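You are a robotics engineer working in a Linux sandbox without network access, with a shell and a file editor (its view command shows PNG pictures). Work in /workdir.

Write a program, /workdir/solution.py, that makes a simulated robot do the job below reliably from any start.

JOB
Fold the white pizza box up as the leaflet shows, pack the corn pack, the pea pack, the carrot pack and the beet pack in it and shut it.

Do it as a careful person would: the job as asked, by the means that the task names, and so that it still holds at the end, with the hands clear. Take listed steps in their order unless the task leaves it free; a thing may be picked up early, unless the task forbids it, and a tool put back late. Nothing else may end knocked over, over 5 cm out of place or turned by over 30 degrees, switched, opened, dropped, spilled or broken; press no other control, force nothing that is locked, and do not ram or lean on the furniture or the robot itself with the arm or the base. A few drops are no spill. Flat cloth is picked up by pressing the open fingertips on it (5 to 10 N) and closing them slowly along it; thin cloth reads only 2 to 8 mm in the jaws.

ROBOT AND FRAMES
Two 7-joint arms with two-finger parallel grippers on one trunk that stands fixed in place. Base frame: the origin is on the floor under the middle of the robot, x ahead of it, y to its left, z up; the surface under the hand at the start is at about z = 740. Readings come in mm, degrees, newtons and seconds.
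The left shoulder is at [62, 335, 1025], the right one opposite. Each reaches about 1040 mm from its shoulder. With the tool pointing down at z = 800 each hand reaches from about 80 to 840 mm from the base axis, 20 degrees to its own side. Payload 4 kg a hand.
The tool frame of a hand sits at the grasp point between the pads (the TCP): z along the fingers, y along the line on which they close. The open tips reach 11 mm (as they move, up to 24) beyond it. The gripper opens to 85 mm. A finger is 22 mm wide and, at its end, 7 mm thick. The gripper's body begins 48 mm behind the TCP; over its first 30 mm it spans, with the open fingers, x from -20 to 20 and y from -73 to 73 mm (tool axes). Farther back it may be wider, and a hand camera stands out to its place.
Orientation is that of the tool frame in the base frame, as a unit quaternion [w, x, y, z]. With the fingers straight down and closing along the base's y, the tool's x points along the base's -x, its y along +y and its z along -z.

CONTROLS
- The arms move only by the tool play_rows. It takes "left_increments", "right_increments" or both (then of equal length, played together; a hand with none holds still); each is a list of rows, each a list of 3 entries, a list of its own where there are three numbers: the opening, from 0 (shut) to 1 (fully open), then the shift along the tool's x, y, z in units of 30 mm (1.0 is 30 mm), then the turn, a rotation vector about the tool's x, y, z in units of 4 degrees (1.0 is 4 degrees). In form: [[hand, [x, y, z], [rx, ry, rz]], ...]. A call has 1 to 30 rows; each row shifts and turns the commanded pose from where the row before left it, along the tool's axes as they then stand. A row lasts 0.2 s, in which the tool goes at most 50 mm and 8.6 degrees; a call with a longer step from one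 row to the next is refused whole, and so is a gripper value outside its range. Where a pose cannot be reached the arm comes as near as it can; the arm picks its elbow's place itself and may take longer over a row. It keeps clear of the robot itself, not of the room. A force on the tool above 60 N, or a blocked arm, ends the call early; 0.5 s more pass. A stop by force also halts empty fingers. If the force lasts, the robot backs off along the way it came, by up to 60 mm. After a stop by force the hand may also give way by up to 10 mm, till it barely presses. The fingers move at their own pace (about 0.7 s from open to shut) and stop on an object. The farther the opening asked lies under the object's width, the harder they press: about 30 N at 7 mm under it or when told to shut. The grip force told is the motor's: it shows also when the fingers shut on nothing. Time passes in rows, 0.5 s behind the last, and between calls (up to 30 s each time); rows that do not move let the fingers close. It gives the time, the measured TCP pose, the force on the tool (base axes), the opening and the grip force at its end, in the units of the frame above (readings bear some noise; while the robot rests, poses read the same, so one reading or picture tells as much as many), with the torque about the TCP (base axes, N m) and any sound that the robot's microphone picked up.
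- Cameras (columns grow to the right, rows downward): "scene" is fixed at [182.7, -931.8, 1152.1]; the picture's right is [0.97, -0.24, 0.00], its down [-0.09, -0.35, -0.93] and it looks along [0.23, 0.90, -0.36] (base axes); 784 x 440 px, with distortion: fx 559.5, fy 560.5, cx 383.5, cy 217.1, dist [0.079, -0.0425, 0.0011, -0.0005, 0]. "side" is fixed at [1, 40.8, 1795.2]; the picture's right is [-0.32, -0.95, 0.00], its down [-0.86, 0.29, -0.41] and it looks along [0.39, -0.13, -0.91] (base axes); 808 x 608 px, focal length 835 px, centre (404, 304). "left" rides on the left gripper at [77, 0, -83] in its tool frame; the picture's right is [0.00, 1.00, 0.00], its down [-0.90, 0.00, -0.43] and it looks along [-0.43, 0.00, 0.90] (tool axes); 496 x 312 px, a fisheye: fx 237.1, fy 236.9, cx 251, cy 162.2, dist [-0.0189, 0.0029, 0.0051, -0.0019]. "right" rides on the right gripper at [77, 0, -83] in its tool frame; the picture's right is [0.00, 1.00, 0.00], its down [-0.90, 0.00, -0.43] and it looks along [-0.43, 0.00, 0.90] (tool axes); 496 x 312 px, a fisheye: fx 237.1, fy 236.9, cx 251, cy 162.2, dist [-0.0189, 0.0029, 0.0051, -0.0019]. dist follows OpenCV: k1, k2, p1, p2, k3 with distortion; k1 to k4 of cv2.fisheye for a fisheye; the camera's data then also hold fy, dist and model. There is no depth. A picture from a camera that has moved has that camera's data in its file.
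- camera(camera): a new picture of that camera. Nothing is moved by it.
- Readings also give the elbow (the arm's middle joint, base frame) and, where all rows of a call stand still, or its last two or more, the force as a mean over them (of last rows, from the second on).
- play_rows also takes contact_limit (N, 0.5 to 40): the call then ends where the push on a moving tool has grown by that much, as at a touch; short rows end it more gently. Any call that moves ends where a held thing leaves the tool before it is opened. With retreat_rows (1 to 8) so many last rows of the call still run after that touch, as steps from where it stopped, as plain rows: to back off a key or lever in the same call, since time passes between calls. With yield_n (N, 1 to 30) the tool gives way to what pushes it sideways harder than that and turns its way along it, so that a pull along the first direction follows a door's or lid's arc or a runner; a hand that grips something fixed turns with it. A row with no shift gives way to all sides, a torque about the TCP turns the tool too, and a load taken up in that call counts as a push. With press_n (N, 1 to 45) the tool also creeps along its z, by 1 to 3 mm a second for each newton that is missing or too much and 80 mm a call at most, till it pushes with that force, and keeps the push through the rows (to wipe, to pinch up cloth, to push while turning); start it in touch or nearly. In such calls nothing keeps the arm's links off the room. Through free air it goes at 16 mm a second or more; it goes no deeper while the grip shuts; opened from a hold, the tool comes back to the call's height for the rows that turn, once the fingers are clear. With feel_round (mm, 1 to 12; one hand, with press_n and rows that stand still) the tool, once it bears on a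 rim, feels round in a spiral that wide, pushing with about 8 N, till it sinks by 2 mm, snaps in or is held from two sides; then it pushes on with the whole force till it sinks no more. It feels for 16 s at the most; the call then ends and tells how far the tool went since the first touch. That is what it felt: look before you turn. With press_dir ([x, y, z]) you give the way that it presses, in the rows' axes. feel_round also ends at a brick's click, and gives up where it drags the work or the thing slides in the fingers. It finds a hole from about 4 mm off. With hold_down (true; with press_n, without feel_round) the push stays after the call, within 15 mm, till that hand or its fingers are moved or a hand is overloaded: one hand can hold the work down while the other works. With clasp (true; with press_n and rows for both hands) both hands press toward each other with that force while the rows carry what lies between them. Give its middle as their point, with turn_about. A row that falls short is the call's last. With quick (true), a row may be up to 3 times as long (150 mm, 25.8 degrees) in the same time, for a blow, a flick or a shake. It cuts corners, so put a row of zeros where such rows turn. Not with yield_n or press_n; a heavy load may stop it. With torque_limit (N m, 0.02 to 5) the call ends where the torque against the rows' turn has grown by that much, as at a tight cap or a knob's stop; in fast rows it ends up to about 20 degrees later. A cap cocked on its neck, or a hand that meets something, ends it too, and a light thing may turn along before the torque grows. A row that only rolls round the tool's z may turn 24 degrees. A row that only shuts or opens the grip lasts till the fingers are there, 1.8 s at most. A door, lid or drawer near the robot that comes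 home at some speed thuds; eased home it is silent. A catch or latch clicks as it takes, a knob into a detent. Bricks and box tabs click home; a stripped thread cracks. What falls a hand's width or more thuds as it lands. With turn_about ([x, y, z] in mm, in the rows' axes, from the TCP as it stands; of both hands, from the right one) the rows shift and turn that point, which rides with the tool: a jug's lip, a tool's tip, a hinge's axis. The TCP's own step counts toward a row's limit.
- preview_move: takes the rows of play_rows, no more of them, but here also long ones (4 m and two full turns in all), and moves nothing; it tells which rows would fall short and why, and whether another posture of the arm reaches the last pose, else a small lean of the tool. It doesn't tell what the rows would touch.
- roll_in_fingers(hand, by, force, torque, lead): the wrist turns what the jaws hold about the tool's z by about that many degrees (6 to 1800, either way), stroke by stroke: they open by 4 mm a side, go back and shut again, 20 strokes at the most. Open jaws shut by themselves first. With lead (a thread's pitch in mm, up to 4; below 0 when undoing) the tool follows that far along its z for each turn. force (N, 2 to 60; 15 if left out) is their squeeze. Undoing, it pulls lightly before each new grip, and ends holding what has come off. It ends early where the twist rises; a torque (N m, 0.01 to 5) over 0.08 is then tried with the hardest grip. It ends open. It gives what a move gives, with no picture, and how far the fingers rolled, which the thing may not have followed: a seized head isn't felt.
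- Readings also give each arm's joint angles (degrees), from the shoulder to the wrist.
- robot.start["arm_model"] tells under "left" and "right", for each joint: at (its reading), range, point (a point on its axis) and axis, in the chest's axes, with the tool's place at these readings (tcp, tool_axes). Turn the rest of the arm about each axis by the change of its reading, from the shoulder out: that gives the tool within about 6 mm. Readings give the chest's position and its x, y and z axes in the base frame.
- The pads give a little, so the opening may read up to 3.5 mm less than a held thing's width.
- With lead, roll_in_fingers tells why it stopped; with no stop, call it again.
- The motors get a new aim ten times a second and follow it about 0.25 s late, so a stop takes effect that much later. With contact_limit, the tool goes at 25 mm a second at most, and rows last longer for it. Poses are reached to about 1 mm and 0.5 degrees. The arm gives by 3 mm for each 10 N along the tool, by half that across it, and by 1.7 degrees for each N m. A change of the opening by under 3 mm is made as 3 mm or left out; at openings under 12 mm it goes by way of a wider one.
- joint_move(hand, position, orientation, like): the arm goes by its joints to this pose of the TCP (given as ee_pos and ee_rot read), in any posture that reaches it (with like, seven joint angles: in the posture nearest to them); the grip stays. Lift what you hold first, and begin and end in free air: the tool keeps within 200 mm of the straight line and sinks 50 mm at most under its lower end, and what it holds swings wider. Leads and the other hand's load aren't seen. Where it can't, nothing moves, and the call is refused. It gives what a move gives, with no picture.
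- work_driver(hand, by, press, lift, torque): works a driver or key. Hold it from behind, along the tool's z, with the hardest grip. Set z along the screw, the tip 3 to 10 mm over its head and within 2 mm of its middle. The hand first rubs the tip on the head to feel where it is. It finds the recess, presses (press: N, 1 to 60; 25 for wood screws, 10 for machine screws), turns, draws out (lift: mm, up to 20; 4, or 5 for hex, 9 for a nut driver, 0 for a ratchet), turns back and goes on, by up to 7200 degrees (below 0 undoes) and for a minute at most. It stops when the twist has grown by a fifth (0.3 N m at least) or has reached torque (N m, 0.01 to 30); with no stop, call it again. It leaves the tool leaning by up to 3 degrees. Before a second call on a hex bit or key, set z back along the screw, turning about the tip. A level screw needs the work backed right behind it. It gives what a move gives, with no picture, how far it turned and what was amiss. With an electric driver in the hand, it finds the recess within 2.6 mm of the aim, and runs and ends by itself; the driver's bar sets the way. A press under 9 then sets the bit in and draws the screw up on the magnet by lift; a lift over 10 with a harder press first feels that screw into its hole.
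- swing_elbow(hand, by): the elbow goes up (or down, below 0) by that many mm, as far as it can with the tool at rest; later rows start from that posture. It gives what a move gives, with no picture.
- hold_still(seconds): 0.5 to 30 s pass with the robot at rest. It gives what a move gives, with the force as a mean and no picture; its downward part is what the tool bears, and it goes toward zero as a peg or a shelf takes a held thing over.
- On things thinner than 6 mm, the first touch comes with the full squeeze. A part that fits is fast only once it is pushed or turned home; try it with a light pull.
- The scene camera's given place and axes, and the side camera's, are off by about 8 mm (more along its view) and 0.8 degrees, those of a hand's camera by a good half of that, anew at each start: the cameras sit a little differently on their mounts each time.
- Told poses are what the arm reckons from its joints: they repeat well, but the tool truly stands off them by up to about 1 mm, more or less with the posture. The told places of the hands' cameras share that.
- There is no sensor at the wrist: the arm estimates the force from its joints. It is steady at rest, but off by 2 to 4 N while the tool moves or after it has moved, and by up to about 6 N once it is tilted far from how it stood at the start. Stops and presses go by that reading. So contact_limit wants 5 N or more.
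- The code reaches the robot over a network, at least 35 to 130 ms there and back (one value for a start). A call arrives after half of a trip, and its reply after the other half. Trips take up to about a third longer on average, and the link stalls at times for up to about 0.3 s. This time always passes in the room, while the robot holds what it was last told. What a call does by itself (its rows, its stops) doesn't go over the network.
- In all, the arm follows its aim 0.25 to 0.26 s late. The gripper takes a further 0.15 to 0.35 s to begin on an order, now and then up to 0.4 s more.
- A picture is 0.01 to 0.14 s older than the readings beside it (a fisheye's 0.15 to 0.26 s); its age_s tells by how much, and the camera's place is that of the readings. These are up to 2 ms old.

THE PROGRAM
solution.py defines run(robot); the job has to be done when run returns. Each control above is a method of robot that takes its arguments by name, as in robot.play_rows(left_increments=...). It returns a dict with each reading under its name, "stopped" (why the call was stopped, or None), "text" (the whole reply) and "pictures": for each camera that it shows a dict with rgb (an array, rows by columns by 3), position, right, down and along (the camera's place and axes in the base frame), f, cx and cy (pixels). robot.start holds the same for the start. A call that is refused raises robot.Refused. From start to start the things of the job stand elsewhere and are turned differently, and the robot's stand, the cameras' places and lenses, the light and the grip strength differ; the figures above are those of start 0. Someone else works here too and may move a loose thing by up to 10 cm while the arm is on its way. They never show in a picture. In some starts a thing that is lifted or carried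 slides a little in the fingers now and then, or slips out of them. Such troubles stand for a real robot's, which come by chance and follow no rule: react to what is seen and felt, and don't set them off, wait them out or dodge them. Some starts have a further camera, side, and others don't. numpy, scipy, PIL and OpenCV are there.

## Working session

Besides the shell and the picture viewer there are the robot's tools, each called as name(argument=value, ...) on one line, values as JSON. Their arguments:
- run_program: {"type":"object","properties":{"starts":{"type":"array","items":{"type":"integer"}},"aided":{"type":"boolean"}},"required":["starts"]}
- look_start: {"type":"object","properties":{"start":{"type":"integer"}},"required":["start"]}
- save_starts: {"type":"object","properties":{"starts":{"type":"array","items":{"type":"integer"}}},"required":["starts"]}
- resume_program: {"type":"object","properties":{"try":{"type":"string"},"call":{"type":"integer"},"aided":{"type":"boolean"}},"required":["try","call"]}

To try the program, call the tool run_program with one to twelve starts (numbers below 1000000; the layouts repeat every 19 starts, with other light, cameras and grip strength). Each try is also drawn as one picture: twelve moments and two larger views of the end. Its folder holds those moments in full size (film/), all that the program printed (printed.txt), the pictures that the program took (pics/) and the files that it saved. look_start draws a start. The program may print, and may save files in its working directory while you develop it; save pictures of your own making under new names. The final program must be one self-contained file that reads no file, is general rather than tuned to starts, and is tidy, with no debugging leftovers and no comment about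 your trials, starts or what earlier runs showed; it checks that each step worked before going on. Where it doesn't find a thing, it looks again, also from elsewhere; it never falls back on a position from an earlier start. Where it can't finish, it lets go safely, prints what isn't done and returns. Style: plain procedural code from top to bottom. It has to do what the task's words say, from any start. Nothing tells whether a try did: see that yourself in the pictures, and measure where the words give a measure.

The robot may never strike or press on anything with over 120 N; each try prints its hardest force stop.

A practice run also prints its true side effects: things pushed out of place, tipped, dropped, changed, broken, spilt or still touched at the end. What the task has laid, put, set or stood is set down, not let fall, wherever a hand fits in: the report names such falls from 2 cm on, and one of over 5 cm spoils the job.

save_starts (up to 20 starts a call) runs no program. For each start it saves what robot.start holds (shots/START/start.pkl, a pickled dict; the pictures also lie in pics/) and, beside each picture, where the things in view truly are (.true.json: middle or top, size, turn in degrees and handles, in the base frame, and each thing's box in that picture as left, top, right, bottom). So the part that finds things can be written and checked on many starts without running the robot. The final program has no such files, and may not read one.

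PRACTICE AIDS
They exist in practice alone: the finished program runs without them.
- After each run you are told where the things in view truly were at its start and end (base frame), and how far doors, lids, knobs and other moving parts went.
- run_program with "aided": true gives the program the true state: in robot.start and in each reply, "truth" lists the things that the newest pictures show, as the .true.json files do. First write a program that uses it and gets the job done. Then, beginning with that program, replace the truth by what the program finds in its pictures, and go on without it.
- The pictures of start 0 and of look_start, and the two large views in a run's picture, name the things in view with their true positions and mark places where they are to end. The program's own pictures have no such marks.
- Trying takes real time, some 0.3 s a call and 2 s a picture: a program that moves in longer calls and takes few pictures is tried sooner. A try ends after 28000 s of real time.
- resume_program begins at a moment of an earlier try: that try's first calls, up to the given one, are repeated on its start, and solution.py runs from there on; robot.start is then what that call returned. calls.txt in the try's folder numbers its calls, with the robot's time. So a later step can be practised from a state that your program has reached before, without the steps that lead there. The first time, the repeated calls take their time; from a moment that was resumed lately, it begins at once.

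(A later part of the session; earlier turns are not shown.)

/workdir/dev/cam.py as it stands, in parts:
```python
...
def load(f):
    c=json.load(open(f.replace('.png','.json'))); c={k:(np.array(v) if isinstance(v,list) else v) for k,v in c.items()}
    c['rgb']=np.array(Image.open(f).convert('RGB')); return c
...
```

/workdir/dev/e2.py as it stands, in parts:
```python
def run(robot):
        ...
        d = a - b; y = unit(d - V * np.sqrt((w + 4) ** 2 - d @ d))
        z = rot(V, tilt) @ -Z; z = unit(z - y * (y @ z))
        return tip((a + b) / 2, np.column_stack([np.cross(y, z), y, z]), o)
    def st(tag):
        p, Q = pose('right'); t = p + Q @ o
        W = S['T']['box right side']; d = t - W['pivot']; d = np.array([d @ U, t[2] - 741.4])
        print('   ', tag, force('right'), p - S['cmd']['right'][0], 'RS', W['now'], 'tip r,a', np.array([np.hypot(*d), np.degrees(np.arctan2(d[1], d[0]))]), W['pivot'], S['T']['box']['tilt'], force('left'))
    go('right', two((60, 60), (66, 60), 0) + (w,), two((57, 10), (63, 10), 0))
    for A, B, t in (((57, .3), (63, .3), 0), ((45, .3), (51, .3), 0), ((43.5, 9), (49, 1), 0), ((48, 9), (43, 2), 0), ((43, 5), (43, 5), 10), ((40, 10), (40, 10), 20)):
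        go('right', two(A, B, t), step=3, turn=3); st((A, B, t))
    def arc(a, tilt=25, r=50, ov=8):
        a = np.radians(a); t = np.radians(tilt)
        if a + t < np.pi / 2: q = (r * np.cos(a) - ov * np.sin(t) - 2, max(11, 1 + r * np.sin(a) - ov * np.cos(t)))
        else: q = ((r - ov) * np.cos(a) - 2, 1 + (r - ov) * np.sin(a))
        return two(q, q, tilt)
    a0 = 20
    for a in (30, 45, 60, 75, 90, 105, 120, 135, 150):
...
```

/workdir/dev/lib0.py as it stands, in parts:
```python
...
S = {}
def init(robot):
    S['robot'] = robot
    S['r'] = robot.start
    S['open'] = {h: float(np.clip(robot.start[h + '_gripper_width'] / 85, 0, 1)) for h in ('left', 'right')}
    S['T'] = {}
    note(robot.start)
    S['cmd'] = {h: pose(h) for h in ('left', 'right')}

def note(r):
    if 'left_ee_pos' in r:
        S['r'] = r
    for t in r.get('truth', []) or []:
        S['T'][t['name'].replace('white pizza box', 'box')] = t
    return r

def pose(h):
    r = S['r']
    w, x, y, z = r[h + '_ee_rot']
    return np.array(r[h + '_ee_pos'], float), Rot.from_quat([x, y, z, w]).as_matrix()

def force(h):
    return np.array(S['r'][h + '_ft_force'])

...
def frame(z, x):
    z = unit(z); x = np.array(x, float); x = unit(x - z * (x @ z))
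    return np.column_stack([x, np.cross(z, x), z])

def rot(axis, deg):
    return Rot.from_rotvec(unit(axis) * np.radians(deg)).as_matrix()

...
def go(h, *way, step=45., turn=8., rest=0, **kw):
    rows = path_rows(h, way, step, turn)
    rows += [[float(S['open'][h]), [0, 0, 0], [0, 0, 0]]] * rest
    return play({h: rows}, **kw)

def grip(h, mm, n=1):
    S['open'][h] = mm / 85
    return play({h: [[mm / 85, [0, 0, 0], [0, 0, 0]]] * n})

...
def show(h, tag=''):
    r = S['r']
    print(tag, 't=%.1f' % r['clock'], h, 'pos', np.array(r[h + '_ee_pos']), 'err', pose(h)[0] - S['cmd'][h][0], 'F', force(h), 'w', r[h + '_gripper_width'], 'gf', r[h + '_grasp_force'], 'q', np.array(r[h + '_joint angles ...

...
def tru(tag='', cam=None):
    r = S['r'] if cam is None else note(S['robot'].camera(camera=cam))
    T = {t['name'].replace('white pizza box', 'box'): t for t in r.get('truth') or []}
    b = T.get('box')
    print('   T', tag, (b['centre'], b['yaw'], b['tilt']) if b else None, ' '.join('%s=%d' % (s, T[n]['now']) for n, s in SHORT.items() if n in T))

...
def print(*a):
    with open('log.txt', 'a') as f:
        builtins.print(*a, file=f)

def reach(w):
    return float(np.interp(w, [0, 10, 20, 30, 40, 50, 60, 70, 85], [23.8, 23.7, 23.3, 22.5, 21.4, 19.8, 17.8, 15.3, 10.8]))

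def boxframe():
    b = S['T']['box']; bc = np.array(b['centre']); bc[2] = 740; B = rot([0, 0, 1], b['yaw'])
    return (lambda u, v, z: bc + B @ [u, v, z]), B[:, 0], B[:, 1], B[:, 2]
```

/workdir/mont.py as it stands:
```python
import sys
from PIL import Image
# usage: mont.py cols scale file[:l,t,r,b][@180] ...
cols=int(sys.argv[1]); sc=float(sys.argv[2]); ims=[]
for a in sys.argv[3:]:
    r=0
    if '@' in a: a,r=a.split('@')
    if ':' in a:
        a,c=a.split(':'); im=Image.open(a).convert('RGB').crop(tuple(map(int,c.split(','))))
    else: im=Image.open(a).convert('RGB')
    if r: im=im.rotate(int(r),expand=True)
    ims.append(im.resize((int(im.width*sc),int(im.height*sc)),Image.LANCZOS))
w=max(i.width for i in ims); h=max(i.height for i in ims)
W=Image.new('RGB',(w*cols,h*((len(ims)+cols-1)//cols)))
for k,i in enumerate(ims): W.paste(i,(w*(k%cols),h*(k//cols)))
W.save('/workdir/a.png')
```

```bash
/workdir/lg | sed 's/ LF=.*//; s/ q \[.*//'
```

```text
 t=7.0 left pos [538.9 -14.9 767.1] err [ 0.9  0.1 15.1] F [-2.2  8.3 28.6] w 0.0 gf 33.3
   T  ([483.0, -72.0, 741.0], 180.0, 0) LS=0 RS=0
    ((57, 0.3), (63, 0.3), 0) [-0.7  1.4  3.8] [-0.4  0.5  0.9] RS -0.0 tip r,a [59.9 -0.2] [401.0, -72.0, 741.0] 0 [-2.   7.8 28.2]
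    ((45, 0.3), (51, 0.3), 0) [-7.6  0.   4.4] [-4.4 -0.4  1. ] RS -0.0 tip r,a [53.  -0.2] [402.0, -72.0, 741.0] 0 [-0.1  6.4 27.3]
    ((43.5, 9), (49, 1), 0) [-7.2 -0.3  3.4] [-4.3 -1.  -0.1] RS 7.1 tip r,a [52.3  3.8] [403.0, -74.0, 742.0] 0 [ 0.8  5.3 27.4]
    ((48, 9), (43, 2), 0) [-7.9 -1.5  4.1] [-4.5 -1.7 -0.7] RS 0.1 tip r,a [52.7  3.6] [404.0, -74.0, 741.0] 0 [ 1.3  4.9 27.5]
    ((43, 5), (43, 5), 10) [-7.3 -1.9  2.2] [-3.7 -0.9 -0.2] RS 3.1 tip r,a [50.4  3.8] [405.0, -75.0, 741.0] 0 [ 2.5  3.8 26.3]
    ((40, 10), (40, 10), 20) [-9.5 -2.5  0.3] [-4.4 -1.2 -1.3] RS 6.7 tip r,a [50.5  8.1] [407.0, -76.0, 742.0] 0 [ 4.3  2.7 24.7]
    30 [-10.1  -0.9  -2.7] [-3.9 -1.3 -2. ] RS 15.2 tip r,a [49.8 17.7] [407.0, -76.0, 742.0] 0 [ 4.2  2.8 25.2]
    45 [ 0.1 -0.8 -1.5] [ 0.7  0.1 -0.1] RS 0.7 tip r,a [45.2 37.6] [408.0, -76.0, 741.0] 0 [ 4.1  2.9 25.3]
```

```bash
cd /workdir/dev && python3 - <<'E'
s=open('lib0.py').read()
s=s.replace("[23.8, 23.7, 23.3, 22.5, 21.4, 19.8, 17.8, 15.3, 10.8]","[24, 24.1, 24, 23.4, 22.5, 21, 18.9, 16.2, 11]")
open('lib0.py','w').write(s)
s=open('e2.py').read()
a=s.index("    for A, B, t in ("); b=s.index("\n",a)
s=s[:a]+"    for A, B, t in (((57, -.3), (63, -.3), 0), ((45, -.3), (50, -.3), 0), ((43.5, 9), (48, 1), 0), ((43, 10), (43, 3), 8), ((45, 10), (42, 3.5), 10), ((41, 12), (41, 12), 25)):"+s[b:]
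s=s.replace("ov * np.sin(t) - 2,","ov * np.sin(t) - 6,")
s=s.replace("ov=8","ov=6")
open('e2.py','w').write(s)
E
cat lib0.py e2.py > ../solution.py
```

```text
(no output)
```

run_program(starts=[14], aided=true)

```text
start 14: the program ran to its end; ended at 19 s after 12 calls; force stops 0; side effects: sampler is still touched; picture: runs/011_start14/film.png
truly, at the start (base frame, mm): white pizza box middle [483.0, -72.0, 741.0], turned 180.0 degrees; corn pack middle [463.0, 331.0, 753.0], turned -167.0 degrees; white pizza box inside top [483.0, -74.0, 743.0], turned 180.0 degrees; pea pack middle [386.0, 318.0, 753.0], turned -172.0 degrees; carrot pack middle [478.0, 237.0, 753.0], turned -174.0 degrees; beet pack middle [401.0, 224.0, 753.0], turned -168.0 degrees; white pizza box left side middle [589.0, -72.0, 741.0], turned to -0.0 degrees (shut 90.0, open 0.0); white pizza box back wall middle [483.0, -184.0, 741.0], turned to -0.0 degrees (shut 90.0, open 0.0); white pizza box left back ear middle [589.0, -183.0, 741.0], turned to 0.0 degrees (shut 90.0, open 0.0); box folding leaflet middle [762.0, -56.0, 873.0], turned -107.0 degrees; white pizza box front wall middle [483.0, 40.0, 741.0], turned to -0.0 degrees (shut 90.0, open 0.0); white pizza box right side middle [376.0, -72.0, 741.0], turned to -0.0 degrees (shut 90.0, open 0.0); white pizza box left front ear middle [589.0, 40.0, 741.0], turned to -0.0 degrees (shut 90.0, open 0.0); white pizza box right back ear middle [376.0, -183.0, 741.0], turned to 0.0 degrees (shut 90.0, open 0.0); white pizza box wall top middle [483.0, 68.0, 741.0], turned to -0.0 degrees (shut 90.0, open 0.0); white pizza box lid middle [483.0, -290.0, 741.0], turned to 0.0 degrees (shut 90.0, open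 0.0)
truly, at the end (base frame, mm): white pizza box middle [488.0, -75.0, 741.0], turned -179.0 degrees; corn pack middle [463.0, 331.0, 753.0], turned -167.0 degrees; white pizza box inside top [488.0, -76.0, 743.0], turned -179.0 degrees; pea pack middle [386.0, 318.0, 753.0], turned -172.0 degrees; carrot pack middle [478.0, 237.0, 753.0], turned -174.0 degrees; beet pack middle [401.0, 224.0, 753.0], turned -168.0 degrees; white pizza box right side middle [381.0, -77.0, 742.0], turned to 0.1 degrees (shut 90.0, open 0.0); white pizza box left front ear middle [591.0, 41.0, 742.0], turned to 0.0 degrees (shut 90.0, open 0.0); white pizza box left side middle [594.0, -72.0, 742.0], turned to 0.0 degrees (shut 90.0, open 0.0); white pizza box front wall middle [485.0, 37.0, 742.0], turned to 0.0 degrees (shut 90.0, open 0.0); white pizza box wall top middle [484.0, 66.0, 742.0], turned to -0.0 degrees (shut 90.0, open 0.0); white pizza box right front ear middle [378.0, 35.0, 742.0], turned to 0.0 degrees (shut 90.0, open 0.0); white pizza box right back ear middle [384.0, -188.0, 742.0], turned to 0.0 degrees (shut 90.0, open 0.0); white pizza box inner wall middle [484.0, 94.0, 742.0], turned to -0.0 degrees (shut 90.0, open 0.0); white pizza box left back ear middle [597.0, -183.0, 742.0], turned to 0.0 degrees (shut 90.0, open 0.0); white pizza box back wall middle [491.0, -186.0, 741.0], turned to 0.0 degrees (shut 90.0, open 0.0)
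truly, parts that move: white pizza box left side turns from 90 (shut) to 0 (open) degrees: -0 at the start, -0 to -0 on the way, 0 at the end; white pizza box back wall turns from 90 (shut) to 0 (open) degrees: -0 at the start, -0 to -0 on the way, 0 at the end; white pizza box left back ear turns from 90 (shut) to 0 (open) degrees: 0 at the start, 0 to 0 on the way, 0 at the end; white pizza box front wall turns from 90 (shut) to 0 (open) degrees: -0 at the start, -0 to -0 on the way, 0 at the end; white pizza box right side turns from 90 (shut) to 0 (open) degrees: -0 at the start, -0 to 3.9 on the way, 0.1 at the end; white pizza box left front ear turns from 90 (shut) to 0 (open) degrees: -0 at the start, -0 to -0 on the way, 0 at the end; white pizza box right back ear turns from 90 (shut) to 0 (open) degrees: 0 at the start, 0 to 0 on the way, 0 at the end; white pizza box wall top turns from 90 (shut) to 0 (open) degrees: -0 at the start, -0 to -0 on the way, -0 at the end
```

```bash
/workdir/lg | sed 's/ LF=.*//; s/ q \[.*//'
```

```text
 t=7.0 left pos [538.9 -14.9 767.1] err [ 0.9  0.1 15.1] F [-2.2  8.3 28.6] w 0.0 gf 33.3
   T  ([483.0, -72.0, 741.0], 180.0, 0) LS=0 RS=0
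    ((57, -0.3), (63, -0.3), 0) [-0.2  1.2  3. ] [-0.3  0.5  0.3] RS -0.0 tip r,a [59.8 -1.3] [401.0, -72.0, 741.0] 0 [-2.   7.8 28.3]
    ((45, -0.3), (50, -0.3), 0) [-6.9  0.4  3.1] [-3.9 -0.   0.5] RS -0.0 tip r,a [52.1 -1.4] [402.0, -72.0, 741.0] 0 [-0.6  6.8 27.1]
    ((43.5, 9), (48, 1), 0) [-1.8  0.5  0. ] [-0.1  0.4 -0.9] RS 0.3 tip r,a [48.4  3.2] [404.0, -73.0, 741.0] 0 [ 0.6  5.5 26.5]
    ((43, 10), (43, 3), 8) [-8.3 -0.5  1.1] [-3.5 -0.6  0. ] RS 3.2 tip r,a [49.3  5.8] [404.0, -74.0, 742.0] 0 [ 0.7  5.  25.8]
    ((45, 10), (42, 3.5), 10) [-8.5 -0.7  2.4] [-3.8 -0.9  0. ] RS 3.9 tip r,a [50.3  6. ] [404.0, -74.0, 742.0] 0 [ 0.9  4.8 25.7]
    ((41, 12), (41, 12), 25) [-0.4 -0.8  0.1] [-0.4 -0.3 -0.2] RS 0.1 tip r,a [47.  12.8] [406.0, -77.0, 741.0] 0 [ 2.   4.6 25.5]
    30 [-0.1  0.4  0.4] [ 0.3  0.3 -0.4] RS 0.1 tip r,a [43.2 25.8] [406.0, -77.0, 741.0] 0 [ 1.9  4.5 24.9]
```

```bash
cd /workdir/dev && cat > e2.py <<'E'

def run(robot):
    init(robot)
    P, U, V, Z = boxframe()
    go('right', ([350, -300, 950], frame(-Z, U), 0))
    tip = lambda p, R, o=(0, 0, 24): (p - R @ o, R)
    RL = rot(U, 45) @ frame(-Z, -V)
    go('left', tip(P(-55, -40, 100), RL) + (0,), tip(P(-55, -40, 20), RL))
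    go('left', tip(P(-55, -40, 9 - 16), RL), step=5); show('left'); tru('', 'side')
    w = 75
    o = np.array([0, w / 2, reach(w)])
    def at(r, z, tilt): return tip(P(81.5 + r, 0, z), rot(V, tilt) @ frame(-Z, V), o)
    def st(tag):
        p, Q = pose('right'); t = p + Q @ o
        W = S['T']['box right side']; d = t - W['pivot']; d = np.array([d @ U, t[2] - 741.4])
        print('   ', tag, force('right'), p - S['cmd']['right'][0], 'RS', W['now'], 'tip r,a', np.array([np.hypot(*d), np.degrees(np.arctan2(d[1], d[0]))]), W['pivot'], S['r']['right_gripper_width'])
    go('right', at(60, 60, 3) + (w,), at(57, 10, 3))
    go('right', at(57, 0, 3), step=3); st('down')
    for a in (0, 6, 11, 15, 19, 23, 27, 31, 36, 42, 50):
        r = 50 - 7 - min(5, a / 4)
        go('right', at(r * np.cos(np.radians(a)), r * np.sin(np.radians(a)), 3 + a / 4), step=3); st(a)
    def arc(a, tilt=20, r=50, ov=6):
        a = np.radians(a); t = np.radians(tilt)
        if a + t < np.pi / 2: q = (r * np.cos(a) - ov * np.sin(t) - 6, max(4, 1 + r * np.sin(a) - ov * np.cos(t)))
        else: q = ((r - ov) * np.cos(a) - 6, 1 + (r - ov) * np.sin(a))
        return at(*q, tilt)
    go('right', at(55, 25, 20), at(55, 4, 20), step=8); st('rel')
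    if S['T']['box right side']['now'] < 8: return
    a0 = 10
    for a in (60, 75, 90, 105, 120, 135, 150):
        go('right', *[arc(x) for x in range(a0, a + 1, 5)], step=8, rest=2); st(a)
        if S['T']['box right side']['now'] < 8: return
        a0 = max(10, a - 70)
        go('right', *[arc(x) for x in range(a - 5, a0 - 1, -10)], step=12, rest=2); st('   rel')
    note(robot.hold_still(seconds=5)); tru('5s')
    note(robot.hold_still(seconds=20)); tru('20s', 'scene')
E
cat lib0.py e2.py > ../solution.py
```

```text
(no output)
```

run_program(starts=[14], aided=true)

```text
start 14: the program ran to its end; ended at 98 s after 35 calls; force stops 0; side effects: sampler is still touched; sampler right side is still touched; picture: runs/012_start14/film.png
truly, at the start (base frame, mm): white pizza box middle [483.0, -72.0, 741.0], turned 180.0 degrees; corn pack middle [463.0, 331.0, 753.0], turned -167.0 degrees; white pizza box inside top [483.0, -74.0, 743.0], turned 180.0 degrees; pea pack middle [386.0, 318.0, 753.0], turned -172.0 degrees; carrot pack middle [478.0, 237.0, 753.0], turned -174.0 degrees; beet pack middle [401.0, 224.0, 753.0], turned -168.0 degrees; white pizza box left side middle [589.0, -72.0, 741.0], turned to -0.0 degrees (shut 90.0, open 0.0); white pizza box back wall middle [483.0, -184.0, 741.0], turned to -0.0 degrees (shut 90.0, open 0.0); white pizza box left back ear middle [589.0, -183.0, 741.0], turned to 0.0 degrees (shut 90.0, open 0.0); box folding leaflet middle [762.0, -56.0, 873.0], turned -107.0 degrees; white pizza box front wall middle [483.0, 40.0, 741.0], turned to -0.0 degrees (shut 90.0, open 0.0); white pizza box right side middle [376.0, -72.0, 741.0], turned to -0.0 degrees (shut 90.0, open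 0.0); white pizza box left front ear middle [589.0, 40.0, 741.0], turned to -0.0 degrees (shut 90.0, open 0.0); white pizza box right back ear middle [376.0, -183.0, 741.0], turned to 0.0 degrees (shut 90.0, open 0.0); white pizza box wall top middle [483.0, 68.0, 741.0], turned to -0.0 degrees (shut 90.0, open 0.0); white pizza box lid middle [483.0, -290.0, 741.0], turned to 0.0 degrees (shut 90.0, open 0.0)
truly, at the end (base frame, mm): white pizza box middle [490.0, -74.0, 741.0], turned -179.0 degrees; corn pack middle [463.0, 331.0, 753.0], turned -167.0 degrees; white pizza box inside top [490.0, -76.0, 743.0], turned -179.0 degrees; pea pack middle [386.0, 318.0, 753.0], turned -172.0 degrees; carrot pack middle [478.0, 237.0, 753.0], turned -174.0 degrees; beet pack middle [401.0, 224.0, 753.0], turned -168.0 degrees; white pizza box right side middle [406.0, -75.0, 767.0], turned to 85.4 degrees (shut 90.0, open 0.0); white pizza box left front ear middle [595.0, 39.0, 742.0], turned to 0.0 degrees (shut 90.0, open 0.0); white pizza box front wall middle [489.0, 38.0, 742.0], turned to 0.0 degrees (shut 90.0, open 0.0); white pizza box left side middle [596.0, -73.0, 742.0], turned to 0.0 degrees (shut 90.0, open 0.0); white pizza box wall top middle [488.0, 66.0, 742.0], turned to -0.0 degrees (shut 90.0, open 0.0); white pizza box right front ear middle [402.0, 37.0, 766.0], turned to -5.5 degrees (shut 90.0, open 0.0); white pizza box right back ear middle [405.0, -186.0, 766.0], turned to -5.5 degrees (shut 90.0, open 0.0); white pizza box inner wall middle [488.0, 94.0, 742.0], turned to -0.0 degrees (shut 90.0, open 0.0); white pizza box back wall middle [491.0, -186.0, 741.0], turned to 0.0 degrees (shut 90.0, open 0.0); white pizza box left back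 ear middle [597.0, -184.0, 742.0], turned to 0.0 degrees (shut 90.0, open 0.0)
truly, parts that move: white pizza box left side turns from 90 (shut) to 0 (open) degrees: -0 at the start, -0 to -0 on the way, 0 at the end; white pizza box back wall turns from 90 (shut) to 0 (open) degrees: -0 at the start, -0 to -0 on the way, 0 at the end; white pizza box left back ear turns from 90 (shut) to 0 (open) degrees: 0 at the start, 0 to 0 on the way, 0 at the end; white pizza box front wall turns from 90 (shut) to 0 (open) degrees: -0 at the start, -0 to -0 on the way, 0 at the end; white pizza box right side turns from 90 (shut) to 0 (open) degrees: -0 at the start, -0 to 143.4 on the way, 85.4 at the end; white pizza box left front ear turns from 90 (shut) to 0 (open) degrees: -0 at the start, -0 to -0 on the way, 0 at the end; white pizza box right back ear turns from 90 (shut) to 0 (open) degrees: 0 at the start, -18.3 to 0 on the way, -5.5 at the end; white pizza box wall top turns from 90 (shut) to 0 (open) degrees: -0 at the start, -0 to -0 on the way, -0 at the end
```

```bash
/workdir/lg | sed 's/ LF=.*//; s/ q \[.*//'
```

```text
 t=7.2 left pos [539.1 -14.8 767.1] err [ 1.1  0.2 17.1] F [-1.6  8.3 31.6] w 0.0 gf 33.3
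   T  ([483.0, -72.0, 741.0], 180.0, 0) LS=0 RS=0
    down [0.7 0.3 0.6] [0.  0.1 0.4] RS 0.0 tip r,a [57.5 -1. ] [402.0, -72.0, 741.0] 75.1
    0 [-8.4 -2.   1.8] [-4.3  0.1 -0.4] RS -0.0 tip r,a [49.  -1.7] [403.0, -73.0, 741.0] 76.3
    6 [-9.4 -1.1 -0.6] [-4.4 -0.7 -1.9] RS 3.1 tip r,a [48.3  1.5] [404.0, -73.0, 742.0] 76.3
    11 [-9.4 -1.8 -2.8] [-4.7 -1.  -1.8] RS 7.2 tip r,a [49.1  5.7] [406.0, -73.0, 742.0] 76.0
    15 [-10.2  -0.8  -2.1] [-5.2 -1.4 -2.6] RS 9.0 tip r,a [48.3  7.7] [406.0, -74.0, 742.0] 76.3
    19 [-10.3  -3.1  -2.5] [-5.2 -1.3 -2.4] RS 11.8 tip r,a [48.  10.9] [407.0, -74.0, 742.0] 76.3
    23 [-9.6 -2.9 -3. ] [-5.6 -1.1 -2.8] RS 14.1 tip r,a [47.6 13.5] [407.0, -74.0, 742.0] 76.3
    27 [-10.5  -2.7  -2.6] [-5.9 -1.2 -2.9] RS 16.1 tip r,a [48.3 16. ] [408.0, -74.0, 742.0] 76.3
    31 [-10.6  -1.7  -1.1] [-6.1 -1.  -2.4] RS 19.9 tip r,a [48.2 19.7] [408.0, -74.0, 742.0] 76.3
    36 [-11.3  -2.2  -0.6] [-6.  -1.1 -2.1] RS 23.7 tip r,a [47.6 23.9] [408.0, -74.0, 742.0] 76.8
    42 [-11.2  -2.1  -0.9] [-6.7 -1.  -1.2] RS 28.5 tip r,a [47.8 29.1] [408.0, -74.0, 742.0] 76.8
    50 [-12.3  -2.2   2.5] [-7.1 -1.1 -0.9] RS 34.4 tip r,a [47.2 35.4] [408.0, -74.0, 741.0] 76.8
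    rel [ 0.3  1.5 -0.8] [-0.3  0.1 -0.2] RS 12.1 tip r,a [61.8  2.2] [408.0, -74.0, 741.0] 75.1
    60 [-5.7 -1.1  1. ] [-2.4  0.2  0.2] RS 57.4 tip r,a [45.8 55.3] [408.0, -74.0, 741.0] 76.0
       rel [-0.2  0.1 -2.1] [0.2 1.1 0.3] RS 26.7 tip r,a [47.1  8.7] [408.0, -74.0, 741.0] 75.1
    75 [-4.4 -1.2 -0.5] [-1.7  0.4  0.3] RS 73.1 tip r,a [44.7 72.1] [408.0, -74.0, 741.0] 76.0
       rel [-0.5 -1.1 -0.6] [-0.2  0.2 -0.4] RS 35.3 tip r,a [47.9  2.7] [408.0, -74.0, 741.0] 75.1
    90 [-3.9 -0.3  0.8] [-0.8  0.6  0.6] RS 88.6 tip r,a [44.3 88.3] [408.0, -74.0, 741.0] 75.7
       rel [-0.5  0.2 -0.3] [-0.1  0.2 -0.3] RS 43.7 tip r,a [46.2 18.6] [408.0, -74.0, 741.0] 75.1
    105 [-4.3  0.7  1.3] [-0.8  0.7  1. ] RS 102.8 tip r,a [ 44.3 103.1] [408.0, -75.0, 741.0] 75.7
       rel [-1.  -0.4 -0.9] [ 0.3  0.4 -0.3] RS 51.8 tip r,a [44.6 35.2] [408.0, -75.0, 741.0] 75.1
    120 [-3.1  0.9  1.9] [0.4 0.6 0.7] RS 119.4 tip r,a [ 44.2 119.6] [408.0, -75.0, 741.0] 75.7
       rel [-1.4 -0.1  0. ] [ 0.4  0.6 -0.1] RS 60.5 tip r,a [43.8 52.5] [408.0, -75.0, 741.0] 75.1
    135 [-3.4 -0.4  1.9] [-0.   0.7  0.7] RS 134.3 tip r,a [ 43.8 134.2] [408.0, -75.0, 741.0] 75.7
       rel [-1.   0.3 -0.3] [-0.   0.3 -0.3] RS 70.9 tip r,a [43.5 69.1] [408.0, -75.0, 741.0] 75.1
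    150 [-8.1 -2.1  8.8] [-3.3  0.9  3. ] RS 143.4 tip r,a [ 42.2 143.6] [408.0, -75.0, 741.0] 76.8
       rel [-1.5 -1.6  1.2] [ 0.   0.2 -0.6] RS 85.2 tip r,a [43.  84.3] [408.0, -75.0, 741.0] 75.1
   T 5s ([490.0, -74.0, 741.0], -179.0, 0) LS=0 RS=85
   T 20s ([490.0, -74.0, 741.0], -179.0, 0) LS=0 RS=85
```

```bash
cd /workdir
cd dev && cat > e3.py <<'E'

Z = np.array([0., 0., 1.])
def box():
    b = S['T']['box']; c = np.array(b['centre']); c[2] = 740
    T = S['T']
    S['box'] = (c, rot(Z, b['yaw']))

def W(p, R, o=(0, 0, 24), w=None):
    c, B = S['box']
    R = B @ R
    return (c + B @ np.array(p, float) - R @ np.array(o, float), R, w)

def tool(cam, lean_to=(1, 0, 0), lean=0):
    return rot(np.cross(Z, lean_to), lean) @ frame(-Z, cam)

U = np.array([1., 0, 0]); V = np.array([0, 1., 0])
CUT = {'right': 215., 'left': 125.}
def azim(h, R):
    z = R[:, 2]; ax = np.cross(z, -Z)
    x = R[:, 0] if np.linalg.norm(ax) < 1e-6 else rot(ax, np.degrees(np.arccos(-z[2]))) @ R[:, 0]
    return (np.degrees(np.arctan2(x[1], x[0])) - CUT[h]) % 360 + CUT[h]

def travel(h, tgt, w, top=880):
    p, R = S['cmd'][h]; q, Q = tgt[:2]
    a0, a1 = azim(h, R), azim(h, Q)
    p1 = np.r_[p[:2], max(p[2], top)]; q1 = np.r_[q[:2], max(q[2], top)]
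    way = [(p1, R)]
    n = int(abs(a1 - a0) // 80)
    for i in range(n):
        f = (i + 1) / (n + 1); a = np.radians(a0 + f * (a1 - a0))
        way.append((p1 + f * (q1 - p1), frame(-Z, [np.cos(a), np.sin(a), 0]), w))
    go(h, *way, (q1, Q, w), (q, Q, w))

def st(h, tag):
    p = pose(h)[0]; B = S['box'][1]
    print(tag, 't=%.0f' % S['r']['clock'], h[0], 'F', B.T @ force(h), 'err', B.T @ (p - S['cmd'][h][0]), 'w', S['r'][h + '_gripper_width'], 'q', np.array(S['r'][h + '_joint angles']).round().astype(int), S['r'].get('sound', ''))
    tru()

def hold(h, u, v, lean=35, w=40, depth=14):
    d = -V if h == 'left' else V
    R = tool(-d, d, lean); o = (-11, 0, reach(w))
    travel(h, W([u, v, 15], R, o), w, top=S.get('top', 880))
    go(h, W([u, v, 3 - depth], R, o), step=6); st(h, 'hold')

def side(h, s):
    out = s * U; org = 81.5 * out + 10 * V
    def at(r, z, tilt, w=75):
        R = tool(V, out, tilt)
        return W(org + r * out + z * Z, R, (0, np.sign(R[:, 1] @ out) * w / 2, reach(w)), w)
    cs = lambda r, a: (r * np.cos(np.radians(a)), r * np.sin(np.radians(a)))
    travel(h, at(56, 12, 3), 75)
    go(h, at(56, -.3, 3), at(43, -.3, 3), step=4); st(h, 'preload')
    go(h, *[at(*cs(43 - min(5, a / 4), a), 3 + a / 4) for a in range(5, 46, 5)], step=4); st(h, 'lifted')
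    box()
    go(h, at(*cs(42, 50), 15), at(*cs(43, 60), 15), at(*cs(43, 72), 15), step=8)
    grip(h, 20); st(h, 'closed')
    go(h, *[at(*cs(41, a), 20, 20) for a in (115, 125, 137)], step=8, rest=3); st(h, 'over')
    go(h, *[at(*cs(41, a), 10, 20) for a in (110, 90, 70)], at(18, 75, 10, 20), step=15); st(h, 'rel')

def ear(h, s, e):
    R = tool(e * V) if h == 'right' else tool(U)
    def at(a, z=28, r=40):
        a = np.radians(a)
        n = np.array([s * np.cos(a), e * np.sin(a), 0]); d = np.array([-s * np.sin(a), e * np.cos(a), 0])
        return W(np.array([s * 88, e * 83, z]) + r * d + 11 * n, R)
    travel(h, at(-25), 0, top=850)
    go(h, *[at(a) for a in range(-15, 91, 15)], step=12); st(h, 'ear90')
    go(h, *[at(a) for a in range(105, 166, 15)], step=12); st(h, 'ear165')
    go(h, *[at(a) for a in (140, 115)], at(100, 75), step=20); st(h, 'rel')

def run(robot):
    init(robot); box()
    travel('right', W([0, 200, 200], tool(V)), 75)
    tru('', 'side')
    for s in (1, -1):
        hold('left', -15 * s, -25); S['top'] = 790
        box(); side('right', s); box()
        travel('right', W([0, 130, 130], tool(V)), 75)
    for s in (-1, 1):
        box(); ear('right', s, 1)
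    S['top'] = 880
    travel('left', W([0, -200, 150], tool(U)), 0)
    box(); hold('right', 0, 30, lean=25, w=60)
    for s in (1, -1):
        box(); ear('left', s, -1)
    tru('', 'scene'); tru('', 'side')
E
cat lib0.py e3.py > ../solution.py
```

```text
(no output)
```

run_program(starts=[0], aided=true)

```text
start 0: the program ran to its end; ended at 86 s after 44 calls; force stops 0; side effects: sampler is still touched; picture: runs/013_start0/film.png
truly, at the start (base frame, mm): white pizza box middle [387.0, -125.0, 741.0], turned -173.0 degrees; corn pack middle [336.0, 221.0, 753.0], turned -88.0 degrees; white pizza box inside top [387.0, -127.0, 743.0], turned -173.0 degrees; pea pack middle [334.0, 143.0, 753.0], turned -93.0 degrees; carrot pack middle [432.0, 219.0, 753.0], turned -95.0 degrees; beet pack middle [430.0, 141.0, 753.0], turned -89.0 degrees; white pizza box left side middle [493.0, -112.0, 741.0], turned to -0.0 degrees (shut 90.0, open 0.0); white pizza box left front ear middle [478.0, 0.0, 741.0], turned to -0.0 degrees (shut 90.0, open 0.0); white pizza box front wall middle [373.0, -14.0, 741.0], turned to -0.0 degrees (shut 90.0, open 0.0); white pizza box wall top middle [369.0, 14.0, 741.0], turned to -0.0 degrees (shut 90.0, open 0.0); box folding leaflet middle [701.0, -128.0, 873.0], turned -91.0 degrees; white pizza box left back ear middle [507.0, -222.0, 741.0], turned to 0.0 degrees (shut 90.0, open 0.0); white pizza box back wall middle [401.0, -236.0, 741.0], turned to -0.0 degrees (shut 90.0, open 0.0); white pizza box inner wall middle [365.0, 42.0, 741.0], turned to 0.0 degrees (shut 90.0, open 0.0); white pizza box right side middle [281.0, -139.0, 741.0], turned to -0.0 degrees (shut 90.0, open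 0.0); white pizza box right front ear middle [267.0, -27.0, 741.0], turned to -0.0 degrees (shut 90.0, open 0.0)
truly, at the end (base frame, mm): white pizza box middle [388.0, -126.0, 741.0], turned -173.0 degrees; corn pack middle [336.0, 221.0, 753.0], turned -88.0 degrees; white pizza box inside top [388.0, -128.0, 743.0], turned -173.0 degrees; pea pack middle [334.0, 143.0, 753.0], turned -93.0 degrees; carrot pack middle [432.0, 219.0, 753.0], turned -95.0 degrees; beet pack middle [430.0, 141.0, 753.0], turned -89.0 degrees; white pizza box back wall middle [403.0, -237.0, 741.0], turned to 0.0 degrees (shut 90.0, open 0.0); white pizza box left side middle [494.0, -113.0, 742.0], turned to 0.0 degrees (shut 90.0, open 0.0); white pizza box right side middle [282.0, -140.0, 742.0], turned to 0.0 degrees (shut 90.0, open 0.0); white pizza box left back ear middle [508.0, -223.0, 742.0], turned to 0.0 degrees (shut 90.0, open 0.0); white pizza box right back ear middle [297.0, -250.0, 742.0], turned to 0.0 degrees (shut 90.0, open 0.0); white pizza box front wall middle [374.0, -15.0, 742.0], turned to 0.0 degrees (shut 90.0, open 0.0); white pizza box wall top middle [370.0, 13.0, 742.0], turned to -0.0 degrees (shut 90.0, open 0.0); white pizza box left front ear middle [479.0, -1.0, 742.0], turned to 0.0 degrees (shut 90.0, open 0.0); white pizza box right front ear middle [268.0, -29.0, 742.0], turned to 0.0 degrees (shut 90.0, open 0.0); white pizza box lid middle [416.0, -343.0, 741.0], turned to -0.0 degrees (shut 90.0, open 0.0)
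truly, parts that move: white pizza box left side turns from 90 (shut) to 0 (open) degrees: -0 at the start, -0 to -0 on the way, 0 at the end; white pizza box left front ear turns from 90 (shut) to 0 (open) degrees: -0 at the start, -0 to -0 on the way, 0 at the end; white pizza box front wall turns from 90 (shut) to 0 (open) degrees: -0 at the start, -0 to -0 on the way, 0 at the end; white pizza box wall top turns from 90 (shut) to 0 (open) degrees: -0 at the start, -0 to -0 on the way, -0 at the end; white pizza box left back ear turns from 90 (shut) to 0 (open) degrees: 0 at the start, 0 to 0 on the way, 0 at the end; white pizza box back wall turns from 90 (shut) to 0 (open) degrees: -0 at the start, -0 to -0 on the way, 0 at the end; white pizza box inner wall turns from 90 (shut) to 0 (open) degrees: 0 at the start, 0 to 0 on the way, -0 at the end; white pizza box right side turns from 90 (shut) to 0 (open) degrees: -0 at the start, -0 to -0 on the way, 0 at the end
```

```bash
/workdir/lg | sed 's/ FW=.*//'
```

```text
   T  ([387.0, -125.0, 741.0], -173.0, 0) LS=0 RS=0 LB=0 RB=0 BW=0 LID=0 LW=0 RW=0 FL=0
hold t=13 l F [-0.1 -0.6 -0.3] err [-147.  -286.5  174. ] w 39.6 q [  55   76  116   95  -73  114 -175] 
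   T  ([387.0, -125.0, 741.0], -173.0, 0) LF=0 LB=0 RB=0 IW=0 BW=0 LID=0 LW=0 RW=0 FL=0
preload t=18 r F [0.7 1.4 4.6] err [0.7 0.2 2.6] w 75.9 q [  41   33    3  136   -3    9 -118] 
   T  ([391.0, -126.0, 742.0], -173.0, 0) LS=0 RS=0 RF=0 LB=0 RB=0
lifted t=21 r F [-1.4  1.5 -1.5] err [-0.3 -0.1  1.9] w 75.2 q [  59   27   18  142   -4    0 -122] 
   T  ([392.0, -126.0, 742.0], -173.0, 0) LS=0 RS=0 RF=0 LB=0 RB=0
closed t=24 r F [-0.5 -0.   1.2] err [-0.  -0.1  1. ] w 20.5 q [  57   25   20  140   -3    4 -120] 
   T  ([392.0, -126.0, 742.0], -173.0, 0) LS=0 RS=0 LF=0 RF=0 LB=0 RB=0
over t=26 r F [-1.2  2.6  1.3] err [-0.1 -0.4  1.1] w 20.5 q [  62   29   23  143   -4   -6 -122] 
   T  ([392.0, -126.0, 742.0], -173.0, 0) LS=0 RS=0 LF=0 RF=0 LB=0 RB=0
rel t=28 r F [-0.3  0.5  0.1] err [-0.1  0.2  1.3] w 20.5 q [  60   16   21  138   -1   18 -122] 
   T  ([392.0, -126.0, 742.0], -173.0, 0) LS=0 RS=0 RF=0 RB=0
hold t=32 l F [ 0.8 -0.2  0.4] err [-157.1 -307.7  172.6] w 39.6 q [  58   70  109   99  -66  104 -174] 
   T  ([392.0, -126.0, 742.0], -173.0, 0) LS=0 RS=0 LB=0 RB=0 BW=0 LID=0 LW=0 RW=0 FL=0
preload t=37 r F [-2.2  0.1  2.1] err [-1.6 -0.2  2.6] w 75.7 q [ 34  45  14  99 -17  40 -94] 
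   T  ([390.0, -126.0, 742.0], -173.0, 0) LS=0 RS=0 LF=0 LB=0
lifted t=40 r F [-1.4  1.  -0.8] err [-0.6  0.1  1.1] w 75.2 q [ 32  47  14  89 -16  60 -94] 
   T  ([388.0, -126.0, 742.0], -173.0, 0) LS=0 RS=0 LF=0 LB=0 RB=0
closed t=43 r F [-3.5 -0.1  0.7] err [-0.6 -0.6  1.4] w 20.0 q [ 32  45  14  91 -15  61 -95] 
   T  ([388.0, -126.0, 742.0], -173.0, 0) LS=0 RS=0 LF=0 LB=0 RB=0
over t=45 r F [-3.8 -1.1  1.9] err [-0.2 -0.6  1.1] w 20.0 q [ 32  47  13  89 -16  65 -95] 
   T  ([388.0, -126.0, 742.0], -173.0, 0) LS=0 RS=0 LF=0 RF=0 LB=0 RB=0
rel t=47 r F [-1.5  0.5  0.1] err [-0.6  0.4  1.6] w 20.0 q [ 33  41  16  88 -14  62 -96] 
   T  ([388.0, -126.0, 742.0], -173.0, 0) LS=0 RS=0 LF=0 LB=0
ear90 t=52 r F [-1.2 -0.9 -0.8] err [-0.3  1.   1.4] w 0.0 q [ 28  35  16 114 -17  33 -84] 
   T  ([388.0, -126.0, 742.0], -173.0, 0) LS=0 RS=0 LB=0 RB=0
ear165 t=54 r F [0.  2.  0.4] err [-0.2  0.4  0.4] w 0.0 q [ 33  38  15 108 -16  36 -91] 
   T  ([388.0, -126.0, 742.0], -173.0, 0) LS=0 RS=0 LF=0 LB=0 RB=0
rel t=56 r F [-2.2  0.4 -0.5] err [-0.4 -0.   1.8] w 0.0 q [ 30  30  18 112 -13  41 -88] 
   T  ([388.0, -126.0, 742.0], -173.0, 0) LS=0 RS=0 LB=0 RB=0
ear90 t=60 r F [-2.1  2.  -0.9] err [0.4 0.  1.7] w 0.0 q [ 30  28  14 131 -18  22 -84] 
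   T  ([388.0, -126.0, 742.0], -173.0, 0) LS=0 RS=0 LB=0 RB=0
ear165 t=61 r F [-1.9  0.8  0.7] err [-0.1 -0.1  1.4] w 0.0 q [ 41  28  15 132 -19  22 -92] 
   T  ([388.0, -126.0, 742.0], -173.0, 0) LS=0 RS=0 RF=0 LB=0 RB=0
rel t=63 r F [-0.4 -1.9 -0.9] err [ 0.1 -0.   2.1] w 0.0 q [ 36  21  20 128 -13  32 -89] 
   T  ([388.0, -126.0, 742.0], -173.0, 0) LS=0 RS=0 LB=0 RB=0
hold t=72 r F [ 0.3  1.  32.4] err [-0.8 -0.9 12.6] w 62.3 q [-16  46 -34 124  -5  15  94] 
   T  ([388.0, -126.0, 741.0], -173.0, 0) LS=0 RS=0 LF=0 RF=0 LB=0 RB=0
ear90 t=76 l F [ 0.8 -0.1  0.4] err [-195.7 -228.2  218.9] w 0.0 q [  56   68  120   89  -66  117 -176] 
   T  ([388.0, -126.0, 741.0], -173.0, 0) LS=0 RS=0 LF=0 RF=0 LB=0 RB=0
ear165 t=77 l F [ 0.6 -0.6  0.9] err [-215.7 -273.7  218.1] w 0.0 q [  56   68  119   89  -66  117 -176] 
   T  ([388.0, -126.0, 741.0], -173.0, 0) LS=0 RS=0 LF=0 RF=0 LB=0 RB=0
rel t=78 l F [ 0.2  1.4 -0.7] err [-190.2 -278.6  218. ] w 0.0 q [  55   56  113   86  -55  111 -175] 
   T  ([388.0, -126.0, 741.0], -173.0, 0) LS=0 RS=0 LF=0 RF=0 LB=0 RB=0
ear90 t=82 l F [ 0.7 -1.4 -0.2] err [-171.3 -329.4  218.1] w 0.0 q [  41   59  103   80  -61  106 -173] 
   T  ([388.0, -126.0, 741.0], -173.0, 0) LS=0 RS=0 LF=0 RF=0 LB=0 RB=0
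ear165 t=84 l F [ 0.1 -0.4 -1.2] err [-178.5 -350.4  218.7] w 0.0 q [  37   68  114   73  -74  118 -176] 
   T  ([388.0, -126.0, 741.0], -173.0, 0) LS=0 RS=0 LF=0 RF=0 LB=0 RB=0
rel t=85 l F [ 0.1 -0.3 -1. ] err [-159.3 -333.3  218.5] w 0.0 q [  42   54  105   77  -57  110 -175] 
   T  ([388.0, -126.0, 741.0], -173.0, 0) LS=0 RS=0 LF=0 RF=0 LB=0 RB=0
   T  ([388.0, -126.0, 741.0], -173.0, 0) LS=0 RS=0 LF=0 RF=0 LB=0 RB=0
   T  ([388.0, -126.0, 741.0], -173.0, 0) LS=0 RS=0 LF=0 RF=0 LB=0 RB=0
```

```bash
cd /workdir/dev && cat > arm.py <<'E'
import pickle, numpy as np
from scipy.spatial.transform import Rotation as Rot
from scipy.optimize import least_squares
np.set_printoptions(suppress=True, precision=1, linewidth=200)
d=pickle.load(open('/workdir/shots/0/start.pkl','rb')); M=d['arm_model']; CH=np.array(d['chest position'])
def fk(h,q):
    m=M[h]; R=np.eye(3); t=np.zeros(3); pts=[]
    for a,p,q0,qi in zip(m['axis'],m['point'],m['at'],q):
        p=np.array(p); pts.append(R@p+t+CH)
        Q=Rot.from_rotvec(np.array(a)*np.radians(qi-q0)).as_matrix()
        t=t+R@(p-Q@p); R=R@Q
    return R@m['tcp']+t+CH, R@np.array(m['tool_axes']).T, np.array(pts)
def ik(h,p,R,q0,j3=None):
    def f(q):
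        a,B,_=fk(h,q)
        return np.r_[a-p,200*Rot.from_matrix(B@R.T).as_rotvec(), (q[2]-j3) if j3 is not None else 0.001*(q-q0)]
    r=np.array(M[h]['range']); s=least_squares(f,np.clip(q0,r[:,0]+1,r[:,1]-1),bounds=r.T)
    return s.x,np.abs(s.fun[:6]).max()
if __name__=='__main__':
    for s in range(19):
        d=pickle.load(open(f'/workdir/shots/{s}/start.pkl','rb'))
        print(s,*[(np.round(d[h+'_ee_pos']).astype(int).tolist(),np.round(d[h+'_joint angles']).astype(int).tolist()) for h in ('left','right')])
    def fr(a): a=np.radians(a); x=np.array([np.cos(a),np.sin(a),0]); z=np.array([0,0,-1.]); return np.column_stack([x,np.cross(z,x),z])
    for j3 in (-30,0,30):
        q,e=ik('left',[380,120,1000],fr(0),[30,30,0,90,0,60,0],j3); print('L',q,e,fk('left',q)[2][3])
        q,e=ik('right',[380,-300,1000],fr(0),[0,30,0,90,0,60,0],j3); print('R',q,e,fk('right',q)[2][3])
E
python3 arm.py
```

```text
0 ([574, 414, 1002], [24, 42, 67, 74, -38, 87, -142]) ([451, -90, 1041], [12, 24, -30, 80, 12, 79, 138])
1 ([457, 295, 1049], [-20, 16, -32, 90, 8, 76, 166]) ([535, -96, 981], [10, 36, -29, 73, 17, 75, 141])
2 ([539, 321, 1001], [27, 28, 41, 84, -19, 75, -164]) ([513, -179, 1044], [-8, 30, -46, 76, 21, 83, 144])
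3 ([472, 270, 1019], [-19, 20, -38, 91, 13, 72, 159]) ([441, -130, 1055], [1, 21, -38, 84, 13, 80, 140])
4 ([476, 262, 1041], [-22, 22, -45, 87, 16, 77, 156]) ([450, -95, 1045], [10, 24, -32, 80, 13, 79, 138])
5 ([468, 418, 1066], [32, 22, 65, 87, -20, 84, -146]) ([373, -48, 1066], [33, 16, -12, 84, 3, 80, 135])
6 ([416, 469, 1076], [20, 12, 52, 91, -10, 81, -147]) ([374, -39, 1054], [38, 17, -7, 85, 2, 78, 135])
7 ([488, 394, 1064], [16, 18, 34, 84, -10, 81, -161]) ([375, -30, 1018], [39, 19, -6, 89, 2, 72, 135])
8 ([523, 354, 996], [20, 26, 35, 87, -15, 72, -163]) ([445, -120, 1060], [4, 22, -36, 82, 12, 81, 140])
9 ([432, 454, 1083], [31, 18, 68, 89, -16, 84, -143]) ([376, -15, 1044], [43, 19, -2, 83, 1, 77, 135])
10 ([470, 273, 1048], [-23, 20, -44, 88, 14, 78, 158]) ([522, -151, 1019], [-2, 32, -40, 76, 20, 79, 143])
11 ([479, 258, 1016], [-18, 22, -39, 90, 15, 73, 156]) ([500, -213, 1026], [-19, 31, -57, 83, 26, 80, 142])
12 ([463, 284, 1048], [57, 26, 77, 92, -26, 83, -159]) ([518, -165, 1012], [-5, 32, -42, 78, 21, 78, 143])
13 ([479, 256, 1015], [-21, 24, -45, 90, 17, 74, 154]) ([518, -162, 1014], [-4, 32, -41, 78, 20, 78, 143])
14 ([456, 439, 1058], [7, 15, 30, 89, -8, 79, -156]) ([532, -110, 984], [5, 36, -36, 74, 21, 76, 139])
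15 ([493, 227, 1033], [-6, 22, -28, 84, 11, 76, 157]) ([483, -249, 1043], [-32, 33, -72, 85, 32, 84, 140])
16 ([504, 373, 1021], [29, 25, 53, 88, -20, 77, -154]) ([515, -175, 1046], [-8, 31, -46, 75, 22, 83, 144])
17 ([473, 266, 1061], [-30, 24, -58, 85, 20, 82, 152]) ([450, -94, 1057], [19, 21, -18, 79, 7, 80, 143])
18 ([555, 408, 1013], [20, 34, 52, 77, -26, 82, -149]) ([455, -62, 1024], [24, 25, -16, 79, 7, 77, 140])
L [  9.4  15.4 -30.   99.7   8.3  67.1 -41.8] 2.5579538487363607e-13 [ 168.3  318.3 1431.1]
R [-22.    6.7 -30.  109.4   3.7  64.8  -9.4] 1.2505552149377763e-12 [ 100.2 -353.1 1442.9]
L [ 33.1  12.9   0.  100.5   0.   66.5 -33.1] 3.979039320256561e-13 [ 141.9  283.1 1434.7]
R [  5.1   5.   -0.  110.2  -0.   64.7  -5.1] 1.1368683772161603e-13 [  97.5 -332.2 1443.7]
L [ 57.1  13.5  30.  101.4  -7.3  67.  -24.9] 2.7594967619696005e-13 [ 120.6  248.  1432.9]
R [ 32.6   4.8  30.  111.   -2.7  64.8  -1.6] 3.0033123378277347e-13 [  96.  -314.6 1443.6]
```

```bash
cd /workdir/dev && python3 - <<'E'
s=open('e3.py').read()
s=s.replace("CUT = {'right': 215., 'left': 125.}","CUT = {'right': -160., 'left': -235.}")
s=s.replace("    go(h, *way, (q1, Q, w), (q, Q, w))\n","""    go(h, *way, (q1, Q, w), (q, Q, w), rest=1)
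    e = pose(h)[0] - q
    if np.linalg.norm(e) > 5: st(h, 'SHORT'); raise SystemError('short')
    S['cmd'][h] = pose(h)

def home():
    for h, y, like in (('right', -300, [5, 5, 0, 100, 0, 65, -5]), ('left', 150, [30, 10, 0, 95, 0, 70, -30])):
        p, R = pose(h)
        go(h, (np.r_[min(p[0], 450), p[1], 1080], R))
        note(S['robot'].joint_move(hand=h, position=[400, y, 1080], orientation=[0, 1, 0, 0], like=like))
        S['cmd'][h] = pose(h); st(h, 'home')

def drag(h, c, yaw, u=0, v=0):
    hold(h, u, v, lean=10, w=80, depth=4)
    S['box'] = (np.array([*c, 740.]), rot(Z, yaw))
    d = -V if h == 'left' else V
    R = tool(-d, d, 10); o = (-11, 0, reach(80))
    go(h, W([u, v, -1], R, o), step=10, turn=2); st(h, 'dragged')
    go(h, W([u, v, 20], R, o), step=10); st(h, 'up')
""")
s=s.replace("    init(robot); box()\n    travel('right', W([0, 200, 200], tool(V)), 75)\n    tru('', 'side')\n","    init(robot); box(); home()\n    tru('', 'scene')\n    drag('left', (420, -140), 180); box(); S['top'] = 790\n")
open('e3.py','w').write(s)
E
cat lib0.py e3.py > ../solution.py
```

```text
(no output)
```

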